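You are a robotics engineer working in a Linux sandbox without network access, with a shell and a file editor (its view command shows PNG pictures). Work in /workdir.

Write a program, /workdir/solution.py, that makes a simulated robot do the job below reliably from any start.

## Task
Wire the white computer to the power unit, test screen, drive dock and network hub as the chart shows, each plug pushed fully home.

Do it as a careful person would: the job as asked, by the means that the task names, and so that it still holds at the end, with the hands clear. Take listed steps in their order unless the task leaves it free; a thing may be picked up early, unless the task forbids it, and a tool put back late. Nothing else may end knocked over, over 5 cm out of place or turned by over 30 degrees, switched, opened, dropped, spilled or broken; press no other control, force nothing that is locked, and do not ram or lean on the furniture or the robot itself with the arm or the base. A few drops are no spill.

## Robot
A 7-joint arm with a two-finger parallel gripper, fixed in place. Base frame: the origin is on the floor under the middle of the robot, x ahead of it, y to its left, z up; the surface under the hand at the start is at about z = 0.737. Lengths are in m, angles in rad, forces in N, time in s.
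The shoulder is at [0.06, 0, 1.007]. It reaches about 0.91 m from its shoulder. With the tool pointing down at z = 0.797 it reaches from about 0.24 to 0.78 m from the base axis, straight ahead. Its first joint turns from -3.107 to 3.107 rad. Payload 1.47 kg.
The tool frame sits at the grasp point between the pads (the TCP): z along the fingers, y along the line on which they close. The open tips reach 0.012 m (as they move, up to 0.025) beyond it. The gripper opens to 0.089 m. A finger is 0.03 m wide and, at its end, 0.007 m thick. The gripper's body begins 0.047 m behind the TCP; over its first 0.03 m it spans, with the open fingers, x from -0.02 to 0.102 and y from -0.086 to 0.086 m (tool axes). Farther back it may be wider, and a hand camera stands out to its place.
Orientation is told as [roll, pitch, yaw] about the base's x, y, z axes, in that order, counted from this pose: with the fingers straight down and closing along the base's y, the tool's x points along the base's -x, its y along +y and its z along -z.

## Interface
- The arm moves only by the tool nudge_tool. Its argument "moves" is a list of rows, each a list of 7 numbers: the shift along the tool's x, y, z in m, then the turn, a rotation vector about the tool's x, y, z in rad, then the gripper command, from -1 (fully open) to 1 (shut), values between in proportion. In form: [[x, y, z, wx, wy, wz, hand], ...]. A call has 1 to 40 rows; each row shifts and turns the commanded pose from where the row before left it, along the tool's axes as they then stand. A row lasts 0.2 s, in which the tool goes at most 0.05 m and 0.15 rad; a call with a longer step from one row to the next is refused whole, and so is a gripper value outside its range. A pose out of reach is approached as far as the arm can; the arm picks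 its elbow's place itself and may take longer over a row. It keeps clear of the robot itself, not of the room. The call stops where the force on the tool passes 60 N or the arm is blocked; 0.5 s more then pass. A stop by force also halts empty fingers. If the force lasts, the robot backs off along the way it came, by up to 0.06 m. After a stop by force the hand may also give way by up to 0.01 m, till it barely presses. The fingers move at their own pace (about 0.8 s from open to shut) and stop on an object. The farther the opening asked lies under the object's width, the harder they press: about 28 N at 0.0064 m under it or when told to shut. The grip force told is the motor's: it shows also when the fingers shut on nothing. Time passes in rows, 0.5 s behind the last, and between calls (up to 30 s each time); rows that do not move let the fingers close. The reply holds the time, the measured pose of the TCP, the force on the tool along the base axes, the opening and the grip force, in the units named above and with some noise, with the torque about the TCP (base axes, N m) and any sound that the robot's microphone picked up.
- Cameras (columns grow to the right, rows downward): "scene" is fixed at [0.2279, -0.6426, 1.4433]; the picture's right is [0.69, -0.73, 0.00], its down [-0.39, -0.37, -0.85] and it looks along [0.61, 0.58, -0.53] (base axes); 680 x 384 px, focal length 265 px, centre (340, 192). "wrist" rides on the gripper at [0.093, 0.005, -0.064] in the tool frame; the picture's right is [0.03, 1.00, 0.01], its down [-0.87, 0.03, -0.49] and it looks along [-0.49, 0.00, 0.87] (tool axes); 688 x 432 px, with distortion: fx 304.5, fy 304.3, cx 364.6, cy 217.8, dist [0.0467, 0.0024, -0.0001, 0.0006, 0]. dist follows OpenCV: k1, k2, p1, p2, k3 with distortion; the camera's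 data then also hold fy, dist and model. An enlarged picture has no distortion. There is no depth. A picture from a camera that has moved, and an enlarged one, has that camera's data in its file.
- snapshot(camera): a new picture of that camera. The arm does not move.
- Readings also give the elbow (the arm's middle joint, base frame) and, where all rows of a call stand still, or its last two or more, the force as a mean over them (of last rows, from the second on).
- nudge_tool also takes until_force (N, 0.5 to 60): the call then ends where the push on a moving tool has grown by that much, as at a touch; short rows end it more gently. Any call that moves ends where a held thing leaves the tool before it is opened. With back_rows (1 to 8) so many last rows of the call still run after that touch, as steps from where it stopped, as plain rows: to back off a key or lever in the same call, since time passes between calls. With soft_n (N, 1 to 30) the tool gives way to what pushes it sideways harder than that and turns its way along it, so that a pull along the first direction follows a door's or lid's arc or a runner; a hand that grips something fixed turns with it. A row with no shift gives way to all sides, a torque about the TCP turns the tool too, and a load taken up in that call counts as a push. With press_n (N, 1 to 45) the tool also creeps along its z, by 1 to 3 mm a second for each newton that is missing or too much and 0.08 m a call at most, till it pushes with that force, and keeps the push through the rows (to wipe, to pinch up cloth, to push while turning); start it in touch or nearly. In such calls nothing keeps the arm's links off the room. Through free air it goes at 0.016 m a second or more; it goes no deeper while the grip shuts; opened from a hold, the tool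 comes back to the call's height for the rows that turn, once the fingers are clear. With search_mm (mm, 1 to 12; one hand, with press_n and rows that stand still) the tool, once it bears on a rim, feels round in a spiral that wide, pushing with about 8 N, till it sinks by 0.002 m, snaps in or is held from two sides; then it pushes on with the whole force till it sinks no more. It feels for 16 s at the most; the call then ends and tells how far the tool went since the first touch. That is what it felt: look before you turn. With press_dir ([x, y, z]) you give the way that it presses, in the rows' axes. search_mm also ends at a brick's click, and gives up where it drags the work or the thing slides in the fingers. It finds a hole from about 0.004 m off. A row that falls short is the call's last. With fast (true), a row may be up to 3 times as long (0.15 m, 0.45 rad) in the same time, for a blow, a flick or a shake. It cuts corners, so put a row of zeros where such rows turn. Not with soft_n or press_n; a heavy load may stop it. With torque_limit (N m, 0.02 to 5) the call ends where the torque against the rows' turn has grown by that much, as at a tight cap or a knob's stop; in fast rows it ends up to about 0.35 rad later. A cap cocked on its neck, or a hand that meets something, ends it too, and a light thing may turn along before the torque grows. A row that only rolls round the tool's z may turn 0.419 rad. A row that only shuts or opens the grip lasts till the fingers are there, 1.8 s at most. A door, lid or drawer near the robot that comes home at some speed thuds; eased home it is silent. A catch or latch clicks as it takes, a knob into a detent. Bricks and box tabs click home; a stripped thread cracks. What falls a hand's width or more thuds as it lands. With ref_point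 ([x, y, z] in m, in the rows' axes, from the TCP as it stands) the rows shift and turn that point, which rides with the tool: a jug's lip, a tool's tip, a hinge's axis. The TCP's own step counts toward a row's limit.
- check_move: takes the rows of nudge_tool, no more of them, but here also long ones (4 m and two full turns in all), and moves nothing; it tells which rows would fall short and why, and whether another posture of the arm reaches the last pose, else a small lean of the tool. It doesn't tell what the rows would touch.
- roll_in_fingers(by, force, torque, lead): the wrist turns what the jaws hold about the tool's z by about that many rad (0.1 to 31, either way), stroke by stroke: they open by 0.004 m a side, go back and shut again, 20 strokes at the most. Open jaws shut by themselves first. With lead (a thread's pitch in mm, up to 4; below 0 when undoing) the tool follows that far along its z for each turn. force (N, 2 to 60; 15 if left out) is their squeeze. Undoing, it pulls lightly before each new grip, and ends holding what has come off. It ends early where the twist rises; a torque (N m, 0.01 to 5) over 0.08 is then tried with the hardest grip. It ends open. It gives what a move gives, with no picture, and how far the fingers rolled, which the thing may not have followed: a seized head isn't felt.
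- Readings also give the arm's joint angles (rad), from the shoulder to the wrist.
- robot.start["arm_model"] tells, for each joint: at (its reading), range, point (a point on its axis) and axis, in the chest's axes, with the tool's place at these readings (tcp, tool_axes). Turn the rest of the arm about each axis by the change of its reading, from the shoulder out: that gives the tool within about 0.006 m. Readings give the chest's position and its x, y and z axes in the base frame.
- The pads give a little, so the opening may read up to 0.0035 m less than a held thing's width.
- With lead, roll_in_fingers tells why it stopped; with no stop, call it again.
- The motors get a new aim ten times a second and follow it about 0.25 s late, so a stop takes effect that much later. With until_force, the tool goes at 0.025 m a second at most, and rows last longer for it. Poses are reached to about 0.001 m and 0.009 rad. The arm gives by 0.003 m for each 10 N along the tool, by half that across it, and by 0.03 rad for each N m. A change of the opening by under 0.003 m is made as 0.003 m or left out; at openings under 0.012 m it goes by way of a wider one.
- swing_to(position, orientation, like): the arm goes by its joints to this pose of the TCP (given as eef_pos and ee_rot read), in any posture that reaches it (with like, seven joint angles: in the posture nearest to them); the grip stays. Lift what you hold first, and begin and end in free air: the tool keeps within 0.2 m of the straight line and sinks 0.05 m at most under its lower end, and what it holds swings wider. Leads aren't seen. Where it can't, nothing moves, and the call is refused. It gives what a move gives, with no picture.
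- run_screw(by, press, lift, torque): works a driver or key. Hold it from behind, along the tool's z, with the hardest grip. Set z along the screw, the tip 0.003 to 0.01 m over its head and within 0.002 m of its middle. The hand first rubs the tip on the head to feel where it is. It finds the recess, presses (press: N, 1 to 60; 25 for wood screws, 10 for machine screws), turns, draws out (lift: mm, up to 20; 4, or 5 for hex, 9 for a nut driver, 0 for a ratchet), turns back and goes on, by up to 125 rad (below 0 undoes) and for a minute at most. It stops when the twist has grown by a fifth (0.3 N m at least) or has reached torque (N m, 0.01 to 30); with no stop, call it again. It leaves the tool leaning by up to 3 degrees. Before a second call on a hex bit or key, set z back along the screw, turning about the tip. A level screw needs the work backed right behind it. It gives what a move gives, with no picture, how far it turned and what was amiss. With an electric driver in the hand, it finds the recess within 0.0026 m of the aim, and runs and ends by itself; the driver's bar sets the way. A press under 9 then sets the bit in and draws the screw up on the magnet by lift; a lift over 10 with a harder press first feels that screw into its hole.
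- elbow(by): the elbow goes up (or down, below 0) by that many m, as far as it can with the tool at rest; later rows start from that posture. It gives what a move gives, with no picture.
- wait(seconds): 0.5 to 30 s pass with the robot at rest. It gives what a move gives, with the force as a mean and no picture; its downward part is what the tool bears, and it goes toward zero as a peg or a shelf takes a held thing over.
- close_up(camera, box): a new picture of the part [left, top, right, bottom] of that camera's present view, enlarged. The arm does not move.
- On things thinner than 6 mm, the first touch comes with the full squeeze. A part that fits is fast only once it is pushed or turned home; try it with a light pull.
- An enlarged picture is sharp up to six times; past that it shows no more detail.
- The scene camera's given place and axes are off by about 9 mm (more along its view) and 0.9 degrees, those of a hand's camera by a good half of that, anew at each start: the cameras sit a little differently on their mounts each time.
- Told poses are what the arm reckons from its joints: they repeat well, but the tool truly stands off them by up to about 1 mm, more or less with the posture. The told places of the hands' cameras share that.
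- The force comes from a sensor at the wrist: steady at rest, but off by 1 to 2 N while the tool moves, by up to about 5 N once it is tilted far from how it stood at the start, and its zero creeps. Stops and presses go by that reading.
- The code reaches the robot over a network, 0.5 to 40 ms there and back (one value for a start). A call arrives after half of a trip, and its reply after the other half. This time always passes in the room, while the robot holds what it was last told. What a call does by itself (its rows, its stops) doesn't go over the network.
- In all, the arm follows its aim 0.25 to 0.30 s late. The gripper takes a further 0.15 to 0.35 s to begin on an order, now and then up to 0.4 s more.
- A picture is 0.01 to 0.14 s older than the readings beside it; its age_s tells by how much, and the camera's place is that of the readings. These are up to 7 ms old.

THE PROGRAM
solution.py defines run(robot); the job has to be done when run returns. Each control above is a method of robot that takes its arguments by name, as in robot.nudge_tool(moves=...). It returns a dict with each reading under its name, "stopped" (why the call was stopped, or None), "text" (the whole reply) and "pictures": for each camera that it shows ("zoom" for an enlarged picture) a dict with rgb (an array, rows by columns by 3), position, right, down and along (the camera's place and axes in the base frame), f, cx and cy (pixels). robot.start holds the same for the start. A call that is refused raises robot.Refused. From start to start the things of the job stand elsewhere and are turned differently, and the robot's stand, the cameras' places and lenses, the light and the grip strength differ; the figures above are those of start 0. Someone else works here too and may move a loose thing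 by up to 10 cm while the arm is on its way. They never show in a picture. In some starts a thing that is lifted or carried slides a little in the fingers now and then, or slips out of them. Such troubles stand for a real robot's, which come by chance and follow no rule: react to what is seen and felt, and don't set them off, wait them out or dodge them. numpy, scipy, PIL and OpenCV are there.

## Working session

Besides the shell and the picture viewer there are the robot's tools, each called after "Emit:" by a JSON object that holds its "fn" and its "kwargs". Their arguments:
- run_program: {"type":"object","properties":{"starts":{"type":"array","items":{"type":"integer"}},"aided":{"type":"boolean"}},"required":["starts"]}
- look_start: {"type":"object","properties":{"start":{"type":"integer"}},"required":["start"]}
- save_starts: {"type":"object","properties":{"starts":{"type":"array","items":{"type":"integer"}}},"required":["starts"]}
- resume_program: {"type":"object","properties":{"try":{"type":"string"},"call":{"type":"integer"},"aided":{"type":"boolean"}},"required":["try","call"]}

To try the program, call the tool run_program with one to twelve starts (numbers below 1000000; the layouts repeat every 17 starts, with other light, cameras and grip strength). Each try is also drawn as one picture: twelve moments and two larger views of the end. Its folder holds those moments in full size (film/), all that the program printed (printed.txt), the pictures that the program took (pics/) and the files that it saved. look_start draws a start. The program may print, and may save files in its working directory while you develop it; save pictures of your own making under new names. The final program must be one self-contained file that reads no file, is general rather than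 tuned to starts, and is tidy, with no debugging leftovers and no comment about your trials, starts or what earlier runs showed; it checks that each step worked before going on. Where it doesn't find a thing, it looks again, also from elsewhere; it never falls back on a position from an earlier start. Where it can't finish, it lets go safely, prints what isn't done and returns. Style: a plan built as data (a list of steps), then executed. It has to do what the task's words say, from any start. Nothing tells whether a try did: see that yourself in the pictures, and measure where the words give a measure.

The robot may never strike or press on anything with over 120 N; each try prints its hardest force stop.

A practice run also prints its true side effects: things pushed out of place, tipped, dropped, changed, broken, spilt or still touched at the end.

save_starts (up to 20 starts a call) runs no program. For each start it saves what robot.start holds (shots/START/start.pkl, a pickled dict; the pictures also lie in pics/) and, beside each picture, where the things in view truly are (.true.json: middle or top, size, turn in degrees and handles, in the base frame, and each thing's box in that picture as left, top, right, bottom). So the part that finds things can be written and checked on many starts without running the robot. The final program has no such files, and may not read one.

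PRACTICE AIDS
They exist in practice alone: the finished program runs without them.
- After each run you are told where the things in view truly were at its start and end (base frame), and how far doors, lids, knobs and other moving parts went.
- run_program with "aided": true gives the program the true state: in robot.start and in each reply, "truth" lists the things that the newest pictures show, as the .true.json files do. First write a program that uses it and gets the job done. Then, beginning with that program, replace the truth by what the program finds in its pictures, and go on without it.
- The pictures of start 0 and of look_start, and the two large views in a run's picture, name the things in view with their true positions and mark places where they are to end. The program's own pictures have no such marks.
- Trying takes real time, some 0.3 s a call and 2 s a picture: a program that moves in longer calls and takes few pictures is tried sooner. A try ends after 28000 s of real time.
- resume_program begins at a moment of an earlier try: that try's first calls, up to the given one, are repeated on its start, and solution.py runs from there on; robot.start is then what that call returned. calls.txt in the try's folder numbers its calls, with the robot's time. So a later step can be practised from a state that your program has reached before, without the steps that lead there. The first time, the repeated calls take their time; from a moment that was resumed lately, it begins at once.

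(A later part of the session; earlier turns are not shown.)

```bash
cd /workdir && wc -l src/*.py && cat src/10_head.py src/20_arm.py
```

```text
   96 src/10_head.py
  192 src/20_arm.py
  208 src/30_row.py
  245 src/40_leads.py
  116 src/50_hand.py
  176 src/55_motion.py
  298 src/60_wire.py
   41 src/70_plan.py
   59 src/dev.py
 1431 total
"""Wires the computer to the power unit, test screen, drive dock and network hub as the chart shows.

Once the row of units is found, all work is done in the bench frame: its origin is on the bench
under the middle of the computer's face, x points into the units, y to the left and z up.
A hand pose is [x, y, z, heading, lean, roll]: the fingers lean towards the heading, with the
camera on that side, and roll turns the hand about the heading.
"""
import itertools
from collections import Counter, namedtuple
from functools import partial

import cv2
import numpy as np
from scipy import ndimage, sparse
from scipy.optimize import least_squares
from scipy.sparse.csgraph import dijkstra
from scipy.spatial.transform import Rotation

X, Y, Z = np.eye(3)

# The equipment's own build. Where it stands is found anew in each run.
Lead = namedtuple("Lead", "name colour cord width height corner tip hole")
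BLACK = Lead("black power lead", (-0.35, -0.35, -0.3), 0.36,
             0.012, 0.012, 0.004, (0.0095, 0.0055), (0.0067, 0.0067))
WHITE = Lead("white video lead", (0.3, 0.3, 0.4), 0.29,
             0.021, 0.011, 0.002, (0.009, 0.014), (0.0152, 0.0057))
BLUE = Lead("blue USB lead", (-0.5, -0.5, 1.0), 0.28,
            0.017, 0.010, 0.002, (0.009, 0.012), (0.0132, 0.0057))
YELLOW = Lead("yellow network lead", (0.3, 0.3, -0.6), 0.36,
              0.015, 0.013, 0.002, (0.013, 0.0117), (0.0129, 0.0092))
LEADS = (BLACK, WHITE, BLUE, YELLOW)
PLUG_LENGTH, RELIEF_LENGTH, RELIEF_WIDTH, CORD_WIDTH = 0.030, 0.010, 0.0075, 0.0045

SOCKETS = {  # the lead that fits, and the place along the row
    "power 19 V": (BLACK, 0.320), "screen VIDEO": (WHITE, 0.200),
    "computer 19 V": (BLACK, 0.092), "computer VIDEO": (WHITE, 0.048),
    "computer USB 1": (BLUE, 0.0), "computer USB 2": (BLUE, -0.046),
    "computer NET": (YELLOW, -0.092), "dock USB": (BLUE, -0.182),
    "hub A": (YELLOW, -0.263), "hub B": (YELLOW, -0.305), "hub C": (YELLOW, -0.347),
}
SOCKET_HEIGHT, UNIT_HEIGHT = 0.036, 0.070
UNITS = (  # depth, right edge, left edge, colour against the bench's
    (0.095, 0.285, 0.355, (0.5, 0.5, 0.5)), (0.070, 0.145, 0.255, (0.7, 0.7, 0.7)),
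    (0.100, -0.116, 0.116, (1.4, 1.4, 1.3)), (0.085, -0.218, -0.146, (1.0, 0.45, 0.45)),
    (0.075, -0.366, -0.244, (0.45, 0.6, 0.85)),
)
KEEP_OUT = (  # low and high corners of where the hand must not go
    ((-1.0, -1.0, -1.0), (1.0, 1.0, -0.003)),  # the bench
    ((0.0, -0.368, 0.0), (0.10, 0.357, UNIT_HEIGHT)),  # the units
    ((0.050, 0.135, 0.0), (0.09, 0.265, 0.150)),  # the screen's panel
    ((0.043, -0.220, 0.0), (0.065, -0.144, 0.125)),  # the drive in the dock
    ((0.11, -1.0, 0.0), (1.0, 1.0, 0.20)), ((0.16, -1.0, 0.0), (1.0, 1.0, 0.32)),  # things behind
    ((-0.27, 0.46, 0.0), (1.0, 1.0, 0.19)), ((-0.27, -1.0, 0.0), (1.0, -0.46, 0.19)),  # next benches
)
BENCH_FRONT, BENCH_RIGHT, BENCH_LEFT = -0.260, -0.404, 0.396
ROUGH_BENCH_HEIGHT = 0.737
FULL_OPENING, CORD_OPENING = 0.0889, 0.02
FINGER_CORNER = np.array([-0.015, 0.0, 0.025])  # lowest edge of the leaning fingers, tool axes


class Setback(Exception):
    """A step did not work out; it may be tried again."""


def wrap(angle):
    return (angle + np.pi) % (2 * np.pi) - np.pi


def level(heading):
    return np.array([np.cos(heading), np.sin(heading), 0.0])


def about_z(angle):
    return Rotation.from_rotvec(angle * Z).as_matrix()


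def hand_axes(pose):
    heading, lean, roll = pose[3:]
    return Rotation.from_euler("ZXY", [heading, roll, -lean]).as_matrix() * [1, -1, -1]


def shifted(pose, shift):
    return np.r_[pose[:3] + shift, pose[3:]]


def ticks(low, high, step):
    return low + step * np.arange(round((high - low) / step) + 1)


def around(half, step):
    return step * np.arange(-round(half / step), round(half / step) + 1)


def sheet(origin, down, right, rows, columns):
    """A grid of points on a plane, laid out like a picture."""
    return origin + rows[:, None, None] * down + columns[None, :, None] * right
def corrected(place, axes, rates, frame, errors):
    """Takes a told pose to the bench frame, allowing for the offsets of the joints' readings."""
    slip = rates @ errors[6:]
    back = about_z(-frame[3])
    return back @ (place + slip[:3] - frame[:3]), back @ Rotation.from_rotvec(slip[3:]).as_matrix() @ axes


def mounted(place, axes, errors):
    """Allows for how the camera sits on its mount."""
    return place + axes @ errors[:3], axes @ Rotation.from_rotvec(errors[3:6]).as_matrix()


class View:
    """A picture of the hand's camera, with the camera's pose in the bench frame."""

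    def __init__(self, picture, rates, frame, errors):
        self.picture = picture
        self.rgb = np.asarray(picture["rgb"], np.float32)
        axes = Rotation.from_matrix(np.column_stack([picture["right"], picture["down"], picture["along"]]))
        self.told = np.array(picture["position"], float), axes.as_matrix(), rates
        self.correct(frame, errors)

    def correct(self, frame, errors):
        self.place, self.axes = mounted(*corrected(*self.told, frame, errors), errors)

    def project(self, points):
        lens = self.picture
        local = (points - self.place) @ self.axes
        flat = local[..., :2] / np.maximum(local[..., 2:], 1e-3)
        if "dist" in lens:
            square = (flat ** 2).sum(-1, keepdims=True).clip(0, 3)
            flat = flat * (1 + lens["dist"][0] * square + lens["dist"][1] * square ** 2)
        return flat * [lens["f"], lens.get("fy", lens["f"])] + [lens["cx"], lens["cy"]]

    def cast(self, points, height):
        """Where the lines of sight through the points meet a level plane."""
        rays = points - self.place
        return self.place + rays * (height - self.place[2]) / rays[..., 2:]

    def shows(self, points):
        pixels = self.project(points)
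        return ((pixels > 0) & (pixels < np.array(self.rgb.shape[1::-1]) - 1)).all(-1)

    def sample(self, grid):
        pixels = self.project(grid).astype(np.float32)
        return cv2.remap(self.rgb, pixels, None, cv2.INTER_LINEAR, borderMode=cv2.BORDER_REPLICATE)

    def pixel_size(self, point):
        return np.linalg.norm(point - self.place) / self.picture["f"]


class Arm:
    """The robot, driven and read in the bench frame."""

    def __init__(self, robot):
        self.robot = robot
        self.reading = robot.start
        self.frame = np.array([0.0, 0.0, ROUGH_BENCH_HEIGHT, 0.0])  # origin and turn in the base frame
        self.errors = np.zeros(13)  # shift and turn of the camera on its mount, offsets of the joints
        self.opening = FULL_OPENING
        self.aim = np.zeros(6)
        self.aim = self.pose()
        self.lens = self._view(robot.start["pictures"]["wrist"])
        axes = hand_axes(self.aim)
        self.mount = axes.T @ (self.lens.place - self.aim[:3]), axes.T @ self.lens.axes

    def set_frame(self, frame):
        place = about_z(self.frame[3]) @ self.aim[:3] + self.frame[:3] - frame[:3]
        self.aim = np.r_[about_z(-frame[3]) @ place, self.aim[3] + self.frame[3] - frame[3], self.aim[4:]]
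        self.frame = np.array(frame)

    def _chain(self, joints, point):
        """The tool's place and axes at these joint angles, and how each joint moves a point on it."""
        model = self.robot.start["arm_model"]
        turn, shift, rates = np.eye(3), np.array(self.robot.start["chest position"]), []
        for pivot, hinge, angle in zip(model["point"], np.array(model["axis"]), np.subtract(joints, model["at"])):
            centre = turn @ pivot + shift
            rates.append(np.r_[np.cross(turn @ hinge, point - centre), turn @ hinge])
            turn = turn @ Rotation.from_rotvec(hinge * angle).as_matrix()
            shift = centre - turn @ pivot
        return turn @ model["tcp"] + shift, turn @ np.transpose(model["tool_axes"]), np.transpose(rates)

    def pose(self):
        place = np.array(self.reading["eef_pos"])
        axes = Rotation.from_euler("xyz", self.reading["ee_rot"]).as_matrix() * [-1, -1, 1]
        rates = self._chain(self.reading["joint angles"], place)[2]
        place, axes = corrected(place, axes, rates, self.frame, self.errors)
        heading, roll, tilt = Rotation.from_matrix(axes).as_euler("ZXY")
        return np.r_[place, self.aim[3] + wrap(heading - self.aim[3]), -tilt, roll]

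    def force(self):
        return about_z(-self.frame[3]) @ self.reading.get("mean force", self.reading["contact_force"])

    def grip_width(self):
        return self.reading["grip_width"]

    def _path(self, poses, step, turn):
        path = [self.aim]
        for pose in poses:
            change = pose - path[-1]
            count = int(max(np.linalg.norm(change[:3]) / step, np.linalg.norm(change[3:]) / turn)) + 1
            path.extend(np.linspace(path[-1], pose, count + 1)[1:])
        return path

    def _rows(self, path):
        grip = float(np.clip(1 - 2 * self.opening / FULL_OPENING, -1, 1))
        rows = []
        for before, after in zip(path, path[1:]):
            back = hand_axes(before).T
            turn = Rotation.from_matrix(back @ hand_axes(after)).as_rotvec()
            rows.append(np.r_[back @ (after - before)[:3], turn, grip].tolist())
        return rows

    def move(self, *poses, step=0.04, rest=0, **options):
        """Goes through the poses and rests for some rows; tells whether it got there."""
        path = self._path(poses, step, 0.14)
        path += path[-1:] * rest
        for first in range(0, len(path) - 1, 40):
            part = path[first:first + 41]
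            self.reading = self.robot.nudge_tool(moves=self._rows(part), **options)
            self.aim = part[-1]
            if self.reading["stopped"] or any("out of reach" in key for key in self.reading):
                self.aim = self.pose()
                return False
        return True

    def can_move(self, *poses):
        rows = self._rows(self._path(poses, 0.2, 0.5))
        try:
            return "would fall short" not in self.robot.check_move(moves=rows)
        except self.robot.Refused:
            return False

    def grip(self, opening):
        self.opening = opening
        self.move(rest=1)

    def _posture(self, place, axes):
        """Joint angles that reach a base frame pose with the elbow up and the wrist unwound."""
        joints = np.array([np.arctan2(place[1], place[0]), -0.3, 0.0, 1.8, 0.0, 1.1, 0.0])
        freedom = np.array([1, 1, 0.02, 1, 1, 1, 1])
        for _ in range(40):
            tool, tool_axes, rates = self._chain(joints, place)
            twist = Rotation.from_matrix(axes @ tool_axes.T).as_rotvec()
            change = freedom * (rates.T @ np.linalg.solve(
                rates * freedom @ rates.T + 1e-4 * np.eye(6), np.r_[place - tool, twist]))
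            joints += change / max(1, abs(change).max() / 0.3)
        return joints

    def swing(self, pose):
        """Goes to a pose high above the bench, and into a relaxed posture."""
        turn = about_z(self.frame[3])
        place, axes = turn @ pose[:3] + self.frame[:3], turn @ hand_axes(pose)
        joints = self._posture(place, axes)
        if abs(joints - self.reading["joint angles"]).max() > 0.3:
            try:
                self.reading = self.robot.swing_to(
                    position=place.tolist(), like=joints.tolist(),
                    orientation=Rotation.from_matrix(axes * [-1, 1, -1]).as_euler("xyz").tolist())
                self.aim = pose
                if self.reading["stopped"]:
                    self.aim = self.pose()
            except self.robot.Refused:
                log('swing refused')  #D
                pass
        self.move(pose, rest=1)

    def unwind(self):
        """Turns the upright hand to the middle of the last joint's range."""
        self.move(self.aim + [0, 0, 0, self.reading["joint angles"][6], 0, 0])
        self.aim = np.r_[self.aim[:3], wrap(self.aim[3]), self.aim[4:]]

    def camera(self, pose):
        """The camera's place and axes with the hand at a pose."""
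        place, axes = self.mount
        hand = hand_axes(pose)
        return mounted(pose[:3] + hand @ place, hand @ axes, self.errors)

    def _view(self, picture):
        rates = self._chain(self.reading["joint angles"], np.array(picture["position"]))[2]
        return View(picture, rates, self.frame, self.errors)

    def look(self, point=None, width=None):
        """A picture of the whole view, or one enlarged to about that width around a point."""
        if point is None:
            return self._view(self.robot.snapshot(camera="wrist")["pictures"]["wrist"])
        self.lens.place, self.lens.axes = self.camera(self.pose())
        full = np.array(self.lens.rgb.shape[1::-1])
        size = full * np.clip(width / self.lens.pixel_size(point) / full[0], 1 / 6, 0.9)
        corner = np.clip(self.lens.project(point) - size / 2, 0, full - size)
        box = np.r_[corner, corner + size].round().astype(int).tolist()
        return self._view(self.robot.close_up(camera="wrist", box=box)["pictures"]["zoom"])
```

```bash
cd /workdir && cat src/60_wire.py src/70_plan.py
```

```text
Loose = namedtuple("Loose", "pose socket tops")  # a plug on the bench, where it goes, and the views around it


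class Wirer:
    """Takes up the leads and plugs them in."""

    def __init__(self, bench, hand):
        self.bench, self.hand, self.arm = bench, hand, bench.arm
        self.chance = np.random.default_rng(0)
        self.failures = Counter()  # for each lead, since the last thing that went well

    def survey(self, y):
        self.hand.rise(y)
        return TopView(*[self.arm.look(np.array([-0.13, side, 0.0]), 0.62) for side in (-0.2, 0.2)])

    def pair_up(self, lead, top):
        """The lead's loose plugs, each with the socket on its own side; the outer socket comes first."""
        bench = self.bench
        free = bench.waiting(lead)
        found = top.plugs(lead, [bench.sockets[name] for name in bench.chart[lead] if name not in free])[:len(free)]
        log('loose', [(round(float(s), 2), p[[0, 1, 3]].round(3)) for p, s in found])  #D
        pairs = []
        for (plug, _), (other, score) in zip(found, found[::-1]):
            leftward = plug[1] - other[1] if other is not plug and score > 0.8 else np.sin(plug[3])
            name = free[0] if leftward > 0 else free[-1]
            side = 0.8 if name == bench.chart[lead][0] else -0.8
            pairs.append((np.r_[plug[:3], wrap(plug[3] - side) + side, plug[4:]], name))
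        return sorted(pairs, key=lambda pair: -abs(SOCKETS[pair[1]][1]))

    def two_views(self, place, heading, distance):
        """Pictures of a place from above, taken that far ahead and behind along a heading."""
        aside = distance * level(heading)
        middle = np.array([min(place[0], -0.02 - abs(aside[0])), place[1].clip(-0.3, 0.27), 0.235])
        views = []
        for eye in (middle + aside, middle - aside):
            self.hand.hover(eye, place)
            views.append(self.arm.look(place, 0.15))
        return views

    def inspect(self, lead, plug, top):
        """Looks at a loose plug from its sides, and also from its ends unless it lies flat.

        Gives its pose, or None, and the top views around it.
        """
        views = self.two_views(plug[:3], plug[3] + np.pi / 2, 0.07)
        best = fit_loose(views, lead, plug, top.view.place)
        if best is not None and lead != BLACK and abs(best[2] - plug[2]) + 0.01 * abs(best[5]) > 0.001:
            best = fit_roll(views + self.two_views(best[:3], best[3], 0.09), lead, best)
        tops = [TopView(view) for view in views]
        for each in (top, *tops) if best is not None else ():
            each.hide_tip(lead, best)
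        return best, tops

    def threaded(self, lead, plug, top):
        """Whether the cord runs under a lead that is wired further along and would be looped round it."""
        line = top.cord(lead, cord_end(plug.pose), self.bench.anchor(lead))
        way = np.linspace(plug.pose[:3], self.bench.sockets[plug.socket] * Y - 0.06 * X, 25)
        return any(top.crosses(other, line) and top.crosses(other, way)
                   for other in LEADS[:2] if lead in LEADS[2:] and not self.bench.waiting(other))

    def wired_cords(self, lead, top):
        """Where the cords of the other leads hang from their sockets."""
        wired = [other for other in LEADS if self.bench.anchor(other) is not None]
        return ndimage.binary_dilation(top.others(lead, among=wired) & (top.grid[..., 0] > -0.11), iterations=2)

    def regard(self, lead, hold):
        """Looks how the plug sits in the fingers."""
        arm = self.arm
        if arm.grip_width() < lead.width - 0.002:
            raise Setback("the plug slipped out of the fingers")
        plug = hold.plug(arm.pose())
        seen, share = fit_plug([arm.look(plug[:3], 0.1)], lead, plug, [0.004, 0.0005, 1e-4, 0.005, 0.005, 0.005])
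        log('regard', (about_z(-plug[3]) @ (seen - plug)[:3] * 1000).round(1), (seen - plug)[3:], share, versus(lead, seen))  #D
        if share < 0.3:
            raise Setback("the plug sits askew in the fingers")
        return Hold(arm.pose(), seen)

    def gap(self, name):
        """Looks how far the plug stands out of a socket; infinite if no plug is seen in it."""
        plug = np.r_[self.bench.sockets[name] + SEAT, 0, 0, 0]
        seen, share = fit_plug([self.arm.look(plug[:3], 0.1)], SOCKETS[name][0], plug,
                               [0.005, 0.001, 1e-4, 0.05, 0.005, 0.005], seated=True)
        log('gap', name, ((seen - plug)[:3] * 1000).round(1), seen[3], share, versus(SOCKETS[name][0], plug))  #D
        return plug[0] - seen[0] if share > 0.5 else np.inf

    def insert(self, lead, hold, carry, name):
        """Carries the held plug to its socket and pushes it in; tells whether it went in.

        A plug that meets the rim is tried at places around; one that jams in the mouth is rolled a little.
        """
        seat = self.bench.sockets[name] + SEAT
        front = seat - (lead.tip[0] + 0.012) * X
        ready = hold.pose(front)
        self.hand.carry([*carry, np.r_[ready[:2], CARRY_HEIGHT - 0.015, ready[3:]], ready])
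        options = {"rim": [0 * Z, Z, -Z, -Y, Y, 2 * Z, -2 * Z], "mouth": [0.0, 0.12, -0.12, 0.24, -0.24]}
        while all(options.values()):
            hold, roll = self.regard(lead, hold), options["mouth"][0]
            home = hold.pose(seat + 0.0015 * options["rim"][0], roll)
            outcome = self.hand.push(home, lead.tip[0] + 0.002, lead.tip[0])
            if outcome != "snap": log('*' + outcome, round(self.arm.grip_width() * 1000, 1))  #D
            if outcome == "snap" or (outcome == "stuck" and self.gap(name) < lead.tip[0] - 0.003):
                self.hand.let_go()
                return True
            self.arm.move(hold.pose(front, roll), ready, step=0.005, rest=2)
            if outcome == "stuck":
                break
            options[outcome].pop(0)
        return False

    def lay_out(self, lead, plug, hold, top):
        """Lays the held plug down in the open, near where it was taken up, if the arm can."""
        hand = self.hand
        back = [np.r_[pose[:2], CARRY_HEIGHT, pose[3:]] for pose in hand.way_back]
        for place in open_places(lead, plug.pose, top, self.bench.sockets[plug.socket], self.bench.anchor(lead))[:30:3]:
            down = hold.pose(np.r_[place[:2], lead.height / 2 + 0.002], heading=plug.pose[3])
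            above = np.r_[down[:2], CARRY_HEIGHT, down[3:]]
            if hand.has_room([above, shifted(down, 0.003 * Z)], 0.035) and self.arm.can_move(*back, above, down):
                hand.carry([*back, above])
                self.arm.move(down, step=0.01, until_force=5)
                hand.let_go()
                log('*laid out', (place - plug.pose[:3])[:2].round(2))  #D
                return

    def confirm(self, name):
        """Notes and tells whether a socket has its plug fully home, pressing on it if it stands out."""
        gap = self.gap(name)
        for _ in range(2):
            if 0.0011 < gap < 0.012:
                self.hand.press_home(self.bench.sockets[name], gap)
                gap = self.gap(name)
        if gap < 0.0016:
            if name not in self.bench.plugged: log('SEATED', name, '[', round(gap * 1000, 1))  #D
            self.bench.plugged.add(name)
        else:
            log('*LOST', name, gap)  #D
            self.bench.plugged.discard(name)
        return name in self.bench.plugged

    def plug_in(self, lead, plug, top):
        """Takes a plug and plugs it in, if the hand can get at it."""
        hand, arm = self.hand, self.arm
        seat = self.bench.sockets[plug.socket] + SEAT
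        for grasp, opening in grasps(lead, plug.pose, plug.tops):
            route = hand.route(grasp, opening, Hold(grasp, plug.pose).pose(seat))
            if route:
                break
        else:
            log('*no grasp')  #D
            return False
        if opening < lead.width + 0.0055 or grasp[5]: log('*high', round(grasp[5], 2) or '')  #D
        approach, carry = route
        hand.reach([*approach, shifted(grasp, 0.04 * Z)], opening)
        seen, share = fit_plug([arm.look(plug.pose[:3], 0.1)], lead, plug.pose,
                               [0.003, 0.002, 1e-4, 0.05, 0.005, 0.005])
        log('hover', (seen - plug.pose).round(4), share)  #D
        if share < 0.35 or np.linalg.norm((seen - plug.pose)[:3]) > 0.003:
            raise Setback("the plug is no longer where it was")
        width = hand.close_on(grasp + (seen - plug.pose) * [1, 1, 0, 1, 0, 0])
        hold = Hold(arm.pose(), seen)
        if abs(width - lead.height) < min(0.001, abs(width - lead.width)):
            hand.let_go()
            return self.turn_over(lead, plug)
        squarely = -0.001 < width - lead.width < lead.corner / 2
        if not (squarely and self.insert(lead, self.regard(lead, hold), carry, plug.socket)):
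            log('*width', width)  #D
            self.lay_out(lead, plug, hold, top)
            raise Setback("the plug did not go in" if squarely else "the plug sat askew in the fingers")
        if not self.confirm(plug.socket):
            raise Setback("the plug is not home")
        return True

    def slide(self, lead, plug, top):
        """Slides a plug into the open and turns it towards the units, if the hand can get at it."""
        if plug.pose[2] > 0.016:
            return False
        places = open_places(lead, plug.pose, top, self.bench.sockets[plug.socket], self.bench.anchor(lead))
        turn = plug.pose[3].clip(-1.3, 1.3) - plug.pose[3]
        wired = self.wired_cords(lead, top)
        starts = [pose for pose in presses(lead, plug.pose, plug.tops) if self.hand.has_room([pose], 0.0)]
        for start in np.roll(starts, -self.chance.integers(4 * self.failures[lead] + 1), axis=0)[:30]:
            for place in places[::3]:
                stop = np.r_[place + about_z(turn) @ (start - plug.pose)[:3], start[3] + turn, start[4:]]
                if not top.shows(wired, np.linspace(finger_ends(start), finger_ends(stop), 9)[2:]).any():
                    if self.hand.rub(start, stop, 0.012):
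                        log('*slide', lead.name[:3], plug.pose[[0, 1, 3]].round(2), (place - plug.pose[:3])[:2].round(2), start[3:5])  #D
                        return True
                    break
        return False

    def turn_over(self, lead, plug):
        """Takes a plug that stands on its side by its top and tips it over, if the hand can get at it."""
        hand, arm = self.hand, self.arm
        heading, opening = wrap(2 * plug.pose[3]) / 2, lead.height + 0.01
        grasp = pinch_pose(np.r_[plug.pose[:2], lead.width - 0.008] - 0.012 * level(heading), heading, 0.25)
        approach = [np.r_[min(grasp[0], -0.1), grasp[1], 0.14, grasp[3:]], shifted(grasp, 0.04 * Z)]
        for way in [DEV['way']] if 'way' in DEV else self.chance.permutation([-1, 1]):  #D
        #F for way in self.chance.permutation([-1, 1]):
            aside = way * level(heading - np.pi / 2)
            foot = np.r_[plug.pose[:2], 0.0] + lead.height / 2 * aside
            arc = [np.r_[foot + Rotation.from_rotvec(roll * level(heading)).apply(grasp[:3] - foot) + rise * Z,
                         grasp[3:5], roll] for roll, rise in np.linspace([0.0, 0.003], [0.95 * way, 0.009], 5)]
            away = shifted(arc[-1], 0.02 * aside)
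            if hand.has_room([*approach, grasp, *arc, away], opening) and arm.can_move(*approach, grasp, *arc, away):
                log('*turn over', way)  #D
                hand.reach(approach, opening)
                hand.close_on(grasp)
                hand.carry(arc)
                arm.grip(opening)
                arm.move(away, step=0.005, until_force=6)
                hand.let_go()
                return True
        return False

    def draw_out(self, lead, plugs, top):
        """Pulls a lead along by its cord, away from the first of the plugs or from one that is out of sight.

        A cord that hangs from its socket over the bench's edge is swung to the side instead.
        """
        hand, anchor = self.hand, self.bench.anchor(lead)
        ends = [cord_end(plug) for plug in plugs] + ([] if anchor is None else [anchor])
        line = top.cord(lead, *ends[:2]) if plugs else top.cord(lead, ends[0] if ends else top.thickest(lead))[::-1]
        others, wired = top.others(lead), self.wired_cords(lead, top)
        hanging = anchor is not None and line[:, 0].min() < BENCH_FRONT + 0.015
        for index, lean in itertools.product(range(self.chance.integers(2, 5), len(line) - 2), (0.7, 0.3)):
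            heading = np.arctan2(*(line[index + 1] - line[index - 1])[1::-1])
            pinch = pinch_pose(np.r_[line[index, :2], 0.0008], wrap(2 * heading) / 2, lean)
            if hanging:
                side = np.sign(self.bench.sockets[self.bench.waiting(lead)[0]][1] - anchor[1])
                goal, turn, lift = np.array([-0.14, anchor[1] + 0.09 * side]), -1.3 * side - heading, 0.03
            else:
                front = -0.2 if anchor is not None else line[index, 0] - line[:, 0].min() + BENCH_FRONT + 0.06
                goal = (line[index] + 0.07 * level(heading))[:2].clip([min(front, -0.1), -0.3], [-0.1, 0.3])
                turn, lift = 0.0, 0.015
            stop = pinch_pose(np.r_[goal, 0.002], pinch[3] + turn, lean)
            approach = [np.r_[min(pinch[0], -0.1), pinch[1], 0.14, pinch[3:]], shifted(pinch, 0.05 * Z)]
            drag = [shifted(pinch, lift * Z), shifted(stop, lift * Z), stop]
            sweep = finger_sweep(pinch, 0.0, CORD_OPENING)
            if (top.shows(top.masks[lead], line[index - 1:index + 2]).mean() > 0.5
                    and line[index, 0] > BENCH_FRONT + 0.015 and not top.shows(others, sweep).any()
                    and not top.shows(wired, np.linspace(sweep, sweep + np.r_[goal - line[index, :2], 0], 9)).any()
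                    and hand.has_room([*approach, pinch, *np.linspace(*drag[:2], 8)], CORD_OPENING + 0.006)
                    and self.arm.can_move(*approach, pinch, *drag)):
                log('*swing' if hanging else '*drag', lead.name[:3], index, line[index, :2].round(2), (goal - line[index, :2]).round(2))  #D
                hand.reach(approach, CORD_OPENING)
                if hand.close_on(pinch) > CORD_WIDTH + 0.001:
                    raise Setback("the fingers caught more than the cord")
                self.arm.move(*drag, step=0.02, until_force=6)
                hand.let_go()
                return True
        return False

    def advance(self, lead):
        """Plugs in one end of a lead, or moves a lead so that this can be done; failures vary the way."""
        bench, failures = self.bench, self.failures[lead]
        side = np.sign(sum(SOCKETS[name][1] for name in bench.chart[lead]))
        top = self.survey(side * (0.1, 0.2, -0.05)[failures % 3])
        awkward, buried = [], []
        for guess, name in self.pair_up(lead, top):
            pose, tops = self.inspect(lead, guess, top)
            if pose is None:
                log('*no plug')  #D
                continue
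            if np.linalg.norm(pose[:3] - bench.sockets[name] - SEAT) < 0.01 and self.confirm(name):
                return True
            plug = Loose(pose, name, tops)
            if covered(lead, pose, tops) or self.threaded(lead, plug, top):
                log('*covered' if covered(lead, pose, tops) else '*threaded')  #D
                buried.append(plug)
            elif failures % 3 < 2 and abs(pose[5]) < 0.5 and self.plug_in(lead, plug, top):
                return True
            else:
                if abs(pose[5]) > 0.5: log('*roll', pose[5])  #D
                awkward.append(plug)
        remedies = [*(partial(self.turn_over, lead, plug) for plug in awkward if abs(plug.pose[5]) > 1.0),
                    *(partial(self.slide, lead, plug, top) for plug in awkward),
                    partial(self.draw_out, lead, [plug.pose for plug in buried + awkward], top),
                    *(partial(self.slide, lead, plug, top) for plug in buried)]
        if failures > 2:
            self.chance.shuffle(remedies)
        return any(remedy() for remedy in remedies)

    def work_on(self, lead):
        self.bench.checked = advanced = False
        try:
            advanced = self.advance(lead)
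        finally:
            self.failures[lead] = 0 if advanced else self.failures[lead] + 1
        if not advanced:
            raise Setback("the lead cannot be got at")

    def check_plugs(self):
        """Looks at every plug from above, since later work may have tugged at it."""
        self.hand.rise()
        for name in [name for name in SOCKETS if name in self.bench.plugged]:
            seat = self.bench.sockets[name] + SEAT
            self.hand.hover(np.array([-0.03, seat[1], 0.18]), seat)
            self.confirm(name)
        self.bench.checked = True
Step = namedtuple("Step", "title action done tries vital")


def make_plan(bench, hand):
    wirer = Wirer(bench, hand)
    preparation = [
        Step("locate the sockets", bench.locate, lambda: bench.located, 3, True),
        Step("read the chart", bench.read_chart, lambda: bench.chart, 2, True),
    ]
    wiring = [Step(f"plug in the {lead.name}", partial(wirer.work_on, lead), partial(bench.is_wired, lead), 10, False)
              for lead in LEADS]
    check = [Step("check that every plug is home", wirer.check_plugs, lambda: bench.checked, 2, False)]
    return preparation + 3 * (wiring + check)  # the later rounds only make up for what is missing


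def execute(step, hand):
    """Works at a step until it is seen to be done or its tries are used up."""
    for _ in range(step.tries):
        if step.done():
            break
        try:
            step.action()
        except (Setback, hand.arm.robot.Refused) as setback:
            log('SETBACK', step.title[12:], setback); hand.set_down(); continue  #D
            print(f"{step.title}: {setback}")
            hand.set_down()
    return step.done()


def run(robot):
    bench = Bench(Arm(robot))
    hand = Hand(bench)
    plan = make_plan(bench, hand)
    for step in plan:
        if not execute(step, hand) and step.vital:
            break
    if bench.located:
        hand.rise()
        Wirer(bench, hand).survey(0.0)  #D
    missing = dict.fromkeys(step.title for step in plan if not step.done())
    print("Not done: " + "; ".join(missing) if missing else "All eight plugs are home.")
```

```bash
cd /workdir && cat src/50_hand.py src/55_motion.py
```

```text
def hand_surface(opening):
    """Points on boxes around the fingers, knuckles, gripper body, camera and wrist, in tool axes."""
    half = opening / 2
    boxes = (((-0.015, half, -0.005), (0.015, half + 0.008, 0.025)),
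             ((-0.015, half, -0.030), (0.015, half + 0.022, -0.005)),
             ((-0.020, 0.0, -0.080), (0.020, half + 0.047, -0.030)),
             ((-0.038, 0.0, -0.190), (0.038, 0.065, -0.075)),
             ((0.020, 0.0, -0.110), (0.115, 0.05, -0.047)),
             ((-0.060, 0.0, -0.300), (0.060, 0.06, -0.190)))
    points = np.concatenate([list(itertools.product(*np.linspace(low, high, 4).T)) for low, high in boxes])
    return np.r_[points, points * [1, -1, 1]]


def finger_sweep(pose, width, opening, ceiling=0.009):
    """Points below a height that the fingertips pass through as they close on a thing of that width."""
    sides = ticks(width / 2 + 0.002, opening / 2 + 0.008, 0.001)
    points = np.array(list(itertools.product(around(0.016, 0.002), np.r_[sides, -sides], ticks(0.001, 0.025, 0.002))))
    points = pose[:3] + points @ hand_axes(pose).T
    return points[points[:, 2] < ceiling]


def finger_ends(pose):
    """Points on the lowest part of the shut fingers' ends."""
    points = sheet(FINGER_CORNER * Z, X, Y, around(0.016, 0.002), around(0.01, 0.002)).reshape(-1, 3)
    points = pose[:3] + points @ hand_axes(pose).T
    return points[points[:, 2] < points[:, 2].min() + 0.006]


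def ways(start, stop):
    """Ways between two hand poses; a wide turn is best made with the hand near upright, to spare the wrist."""
    between = [start + share * (stop - start) for share in (0.15, 0.85)]
    upright = [np.r_[pose[:4], min(pose[4], 0.35), 0.0] for pose in between]
    return [[stop]] if abs(stop[3] - start[3]) < 0.7 else [[*upright, stop], [stop]]


def pinch_pose(corner, heading, lean, roll=0.0):
    """The hand pose that puts the middle of the fingers' lowest edge at a place."""
    pose = np.r_[corner, heading, lean, roll]
    return shifted(pose, -hand_axes(pose) @ FINGER_CORNER)


def covered(lead, plug, tops):
    """Whether another lead is seen across a plug's top."""
    along, across, up = plug_axes(plug).T
    face = sheet(plug[:3] + lead.height / 2 * up, along, across,
                 around(PLUG_LENGTH / 2 - 0.002, 0.001), around(lead.width / 2 - 0.003, 0.001))
    return abs(plug[5]) < 1.0 and any((top.shows(top.masks[other], face) > 0.5).sum() > 12
                                      for top in tops for other in LEADS if other != lead)


def grasps(lead, plug, tops):
    """The hand poses and openings that take a plug by its sides, short of its front, best first.

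    The fingers reach down to the bench where it is bare, and otherwise stay above the cords on it.
    """
    along, _, up = plug_axes(plug).T
    roll = plug[5] if abs(plug[5]) > 0.04 else 0.0
    leads, plugs = ([top.others(lead, least) for top in tops] for least in (THIN, THICK))
    for layers, floor, spares in ((leads, 0.001, (0.012, 0.006)), (plugs, CORD_WIDTH + 0.0005, (0.005,))):
        for lean, spare in itertools.product((0.8, 0.95, 0.65, 1.05, 0.45, 0.25), spares[bool(roll):] or spares):
            opening = lead.width + spare
            middle = plug[:3] + along * min(PLUG_LENGTH / 2 - 0.0035 - 0.03 * np.cos(lean - plug[4]), -0.002)
            lowest = max(floor, 0.001 + abs(roll) * (opening / 2 + 0.007))
            pose = pinch_pose(middle - up * min(lead.height / 2 - 0.001, middle[2] - lowest), plug[3], lean, roll)
            if not (filled(tops, layers, finger_sweep(pose, lead.width, opening)).any()
                    or filled(tops, plugs, finger_sweep(pose, lead.width, opening, YELLOW.height)).any()):
                yield pose, opening


class Hold:
    """How a plug sits in the fingers."""

    def __init__(self, pose, plug):
        self.offset = hand_axes(pose).T @ (plug[:3] - pose[:3]) * [1, 0.4, 1]  # the fingers centre it
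        self.lean = pose[4] - plug[4]  # of the hand, when the plug is level

    def plug(self, pose):
        return np.r_[pose[:3] + hand_axes(pose) @ self.offset, pose[3], pose[4] - self.lean, pose[5]]

    def pose(self, place, roll=0.0, heading=0.0):
        """The hand pose that holds the plug level with its middle at a place."""
        pose = np.r_[place, heading, self.lean, roll]
        return shifted(pose, -hand_axes(pose) @ self.offset)


def presses(lead, plug, tops):
    """Hand poses in which the shut fingers' ends come down on a plug and on nothing else, best first."""
    summit = plug[:3] + abs(plug_axes(plug)[2, 1:]) @ [lead.width / 2, lead.height / 2] * Z
    leads, plugs = ([top.others(lead, least) for top in tops] for least in (THIN, THICK))
    found = []
    for along, heading, (lean, ahead) in itertools.product(
            around(0.018, 0.006), around(1.5, 0.25), ((0.03, 0.015), (0.03, 0.026), (0.7, 0.0))):
        pose = pinch_pose(summit + along * level(plug[3]) - ahead * level(heading), heading, lean)
        points = finger_ends(pose)
        over = (abs((points - plug[:3]) @ about_z(plug[3]))[:, :2] < [PLUG_LENGTH / 2, lead.width / 2]).all(1)
        crossed = filled(tops, leads, points)
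        if (over.sum() >= 20 and not (crossed & over).any() and not filled(tops, plugs, points[~over]).any()
                and not filled(tops, leads, np.linspace(points + 0.004 * Z, points + 0.03 * Z, 7)).any()):
            found.append((crossed.sum() - over.sum() + 20 * abs(heading) + 50 * lean, pose))
    return [pose for _, pose in sorted(found, key=lambda entry: entry[0])]


def open_places(lead, plug, top, goal, anchor):
    """Places to which a plug can be slid, best first: clear of other leads and on the way to its socket."""
    places = (plug[:3] + sheet(np.zeros(3), X, Y, around(0.12, 0.01), around(0.12, 0.01))).reshape(-1, 3)
    distance = np.linalg.norm(places - plug[:3], axis=1)
    allowed = (distance > 0.025) & (places[:, 0] > BENCH_FRONT + 0.06) & (places[:, 0] < -0.1)
    allowed &= abs(places[:, 1]) < 0.33
    if anchor is not None:
        allowed &= np.linalg.norm(places - anchor, axis=1) < lead.cord - 0.01
    score = -0.1 * distance - 0.05 * abs(places[:, 1] - goal[1]) - 0.05 * abs(places[:, 0] + 0.15)
    for least in (THIN, THICK):
        room = ndimage.distance_transform_edt(~top.others(lead, least)) * top.CELL
        passage = top.shows(room, np.linspace(plug[:3], places, 13)[1:])
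        score += passage[-1].clip(0, 0.035) / 2 - 0.15 * distance * (passage < 0.012).mean(0)
    return places[allowed][np.argsort(-score[allowed])]
SEAT = -PLUG_LENGTH / 2 * X  # a plug's middle from its socket, when it is home
CARRY_HEIGHT = 0.085
SEATING_PUSH, HARDEST_PUSH = 14.0, 48.0


class Hand:
    """The guarded motions that the work is made of."""

    def __init__(self, bench):
        self.bench = bench
        self.arm = bench.arm
        self.way_back = []  # poses that lead to where the held thing was taken up

    def has_room(self, poses, opening):
        """Whether the hand keeps clear of the bench, the units and the plugs in them at these poses."""
        boxes = list(KEEP_OUT)
        for name in self.bench.plugged:
            lead, socket = SOCKETS[name][0], self.bench.sockets[name]
            half = np.array([0.0, lead.width, lead.height]) / 2
            boxes.append((socket - half - (PLUG_LENGTH + RELIEF_LENGTH) * X, socket + half))
        low, high = np.moveaxis(boxes, 1, 0)
        surface = hand_surface(opening)
        points = np.concatenate([pose[:3] + surface @ hand_axes(pose).T for pose in poses])[:, None]
        return np.maximum(low - points, points - high).max(-1).min() > 0.0025

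    def rise(self, y=0.0):
        """Takes the empty hand up to where it sees the whole bench; a cord that holds it back is shed first."""
        arm = self.arm
        start = arm.aim
        for limit, opening in ((8, 0.045), (8, 0.07), (15, FULL_OPENING), (40, FULL_OPENING)):
            if start[2] < 0.15:
                arm.move(np.r_[start[:2], 0.15, start[3:]], step=0.03, until_force=limit)
            if start[2] >= 0.15 or not arm.reading["stopped"]:
                break
            arm.move(start)
            arm.grip(opening)
        if arm.aim[2] < 0.2:
            arm.move(np.r_[-0.17, arm.aim[1].clip(-0.25, 0.15), 0.26, arm.aim[3], 0.3, 0.0])
        pose = np.array([-0.2, y, 0.45, 0.0, 0.38, 0.0])
        right = arm.camera(pose)[1][:, 0]
        pose[3] = -np.arctan2(right[0], -right[1])
        arm.move(pose)
        arm.swing(pose)

    def hover(self, eye, point):
        """Brings the camera to a place above the bench, facing a point."""
        pose = np.r_[eye, 0.0, np.clip(0.5 + (point[0] - eye[0]) / eye[2], 0.2, 0.6), 0.0]
        self.arm.move(shifted(pose, eye - self.arm.camera(pose)[0]), rest=2)

    def route(self, grasp, opening, goal):
        """Ways to a grasp and on from it to a goal that the arm can follow, or None."""
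        above = np.r_[grasp[:2], 0.11, grasp[3:]]
        freed = shifted(grasp, -0.015 * X if grasp[2] > 0.045 else 0.01 * Z)  # a raised plug may stick in a socket
        lifted = np.r_[freed[:2], CARRY_HEIGHT, freed[3:]]
        inward = np.r_[max(lifted[0], -0.15), lifted[1:]]  # turning near the edge would swing the cord over it
        over = np.r_[min(goal[0], -0.075), goal[1], lifted[2], goal[3:]]
        if not self.has_room([above, grasp, lifted, goal], opening):
            return None
        for approach, carry in itertools.product(ways(self.arm.aim, above), ways(inward, over)):
            if (self.has_room(carry, opening)
                    and self.arm.can_move(*approach, grasp, lifted, inward, *carry, shifted(goal, 0.023 * X))):
                return approach, [freed, lifted, inward, *carry]
        return None

    def reach(self, approach, opening):
        self.arm.opening = opening
        if not self.arm.move(*approach, rest=2):
            raise Setback("the arm did not get to the lead")

    def close_on(self, grasp):
        """Lowers the open fingers to a pose and shuts them; gives the width of what they hold."""
        arm = self.arm
        arm.aim = arm.pose()
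        if not arm.move(grasp, step=0.005, until_force=6, rest=1):
            if arm.aim[2] > grasp[2] + 0.004:
                raise Setback("the fingers met something on their way down")
            arm.move(shifted(arm.aim, 0.0005 * Z))
        self.way_back = [grasp]
        arm.grip(0.0)
        if arm.grip_width() < 0.0015:
            raise Setback("the fingers closed on nothing")
        return arm.grip_width()

    def carry(self, poses):
        for pose in poses:
            if not self.arm.move(pose, step=0.02, until_force=12, rest=2 * (pose is poses[-1])):
                raise Setback("the lead was caught or lost on the way")
            self.way_back.insert(0, pose)

    def let_go(self):
        arm = self.arm
        self.way_back = []
        start = arm.aim
        for opening in (max(arm.grip_width() + 0.01, 0.026), 0.045):
            arm.grip(opening)
            if arm.move(shifted(start, 0.025 * (Z - hand_axes(start)[:, 2])), step=0.01, until_force=6, rest=1):
                return

    def set_down(self):
        """Lays what the hand holds back where it was taken up."""
        arm = self.arm
        if self.way_back:
            if arm.grip_width() > 0.002:
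                arm.move(*self.way_back[:-1], shifted(self.way_back[-1], 0.002 * Z), step=0.02, until_force=15)
            self.let_go()

    def push(self, home, travel, tip=None):
        """Pushes from some way short of a hand pose up to it, giving way sideways.

        Tells how it ended: with a snap or stuck; or, with a tip of that length, on the socket's rim or in its mouth.
        """
        arm = self.arm
        arm.aim = arm.pose()
        arm.move(shifted(home, -travel * X), step=0.004, rest=2)
        idle, start = arm.force(), arm.pose()
        change, drift, outcome = np.r_[0.004 * X, 0, 0, 0], np.zeros(3), "stuck"
        shorts = [np.inf, np.inf]
        for _ in range(40):
            moved = arm.move(arm.aim + change, step=0.0025, rest=2)
            pose, force = arm.pose(), arm.force() - idle
            log('push', ((pose - home)[:3] * 1000).round(1), force.round(1), (pose - home)[3:].round(3), arm.reading.get("heard"))  #D
            short = home[0] - pose[0]
            enough = SEATING_PUSH if outcome == "snap" or short < 0 else HARDEST_PUSH
            if "snap" in arm.reading["text"]:
                outcome = "snap"
            elif tip and -force[0] > 14 and short > max(0.0052, shorts[-2] - 0.0005):
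                outcome = "rim" if short > tip - 0.0018 else "mouth"
            if outcome in ("rim", "mouth") or not moved or -force[0] > enough or short < -0.0025:
                break
            shorts.append(short)
            give = 0.0003 * force * (Y + Z)
            drift += 0.3 * give
            change = np.r_[0.002 * X + give + drift, 0.5 * (start - pose)[3:]]
        arm.move(np.r_[pose[:3] + 0.001 * X, home[3:]], step=0.005, rest=2)
        return outcome

    def press_home(self, socket, gap):
        """Pushes a plug that is partly in by its shoulders, with a finger on either side of the cord."""
        arm = self.arm
        home = pinch_pose(socket + 2 * SEAT, 0.0, 0.8)
        home = shifted(home, 2 * FINGER_CORNER[0] * hand_axes(home)[:, 0])
        behind = shifted(home, -(gap + 0.003) * X)
        self.reach([shifted(behind, 0.05 * Z)], 0.025)
        if not arm.move(behind, step=0.005, until_force=6):
            raise Setback("the fingers met something behind the plug")
        arm.grip(RELIEF_WIDTH + 0.0005)
        self.push(home, gap + 0.003)
        self.let_go()
        log('*pressed', gap)  #D

    def rub(self, start, stop, stride):
        """Sets the shut fingers' ends on something and moves them along, pressing lightly, if the arm can."""
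        arm = self.arm
        approach = [np.r_[min(start[0], -0.1), start[1], 0.15, start[3:]], shifted(start, 0.06 * Z)]
        if not (self.has_room([*approach, *np.linspace(start, stop, 8)], 0.0)
                and arm.can_move(*approach, shifted(start, -0.005 * Z), stop)):
            return False
        self.reach(approach, 0.0)
        idle = arm.force()
        lowest = shifted(start, (0.001 - finger_ends(start)[:, 2].min()) * Z)
        if arm.move(shifted(start, 0.004 * Z), step=0.01, until_force=4):
            arm.move(lowest, step=0.0015, until_force=3)
        if not lowest[2] + 0.004 < arm.aim[2] < start[2] + 0.007:
            raise Setback("the fingers did not come down on the plug")
        touch, sink = arm.aim, 0.001
        for share in np.linspace(0, 1, int(np.linalg.norm((stop - start)[:3]) / stride) + 2):
            arm.move(shifted(touch + share * (stop - start), -sink * Z), step=0.005, rest=2)
            force = arm.force() - idle
            log('rub', force.round(1), sink)  #D
            if np.hypot(*force[:2]) > 2.5 + force[2] / 2:
                log('*rub caught')  #D
                break
            sink += 0.0004 * (4 - force[2])
        arm.move(shifted(arm.aim, 0.02 * Z), step=0.01)
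        arm.opening = 0.03
        return True
```

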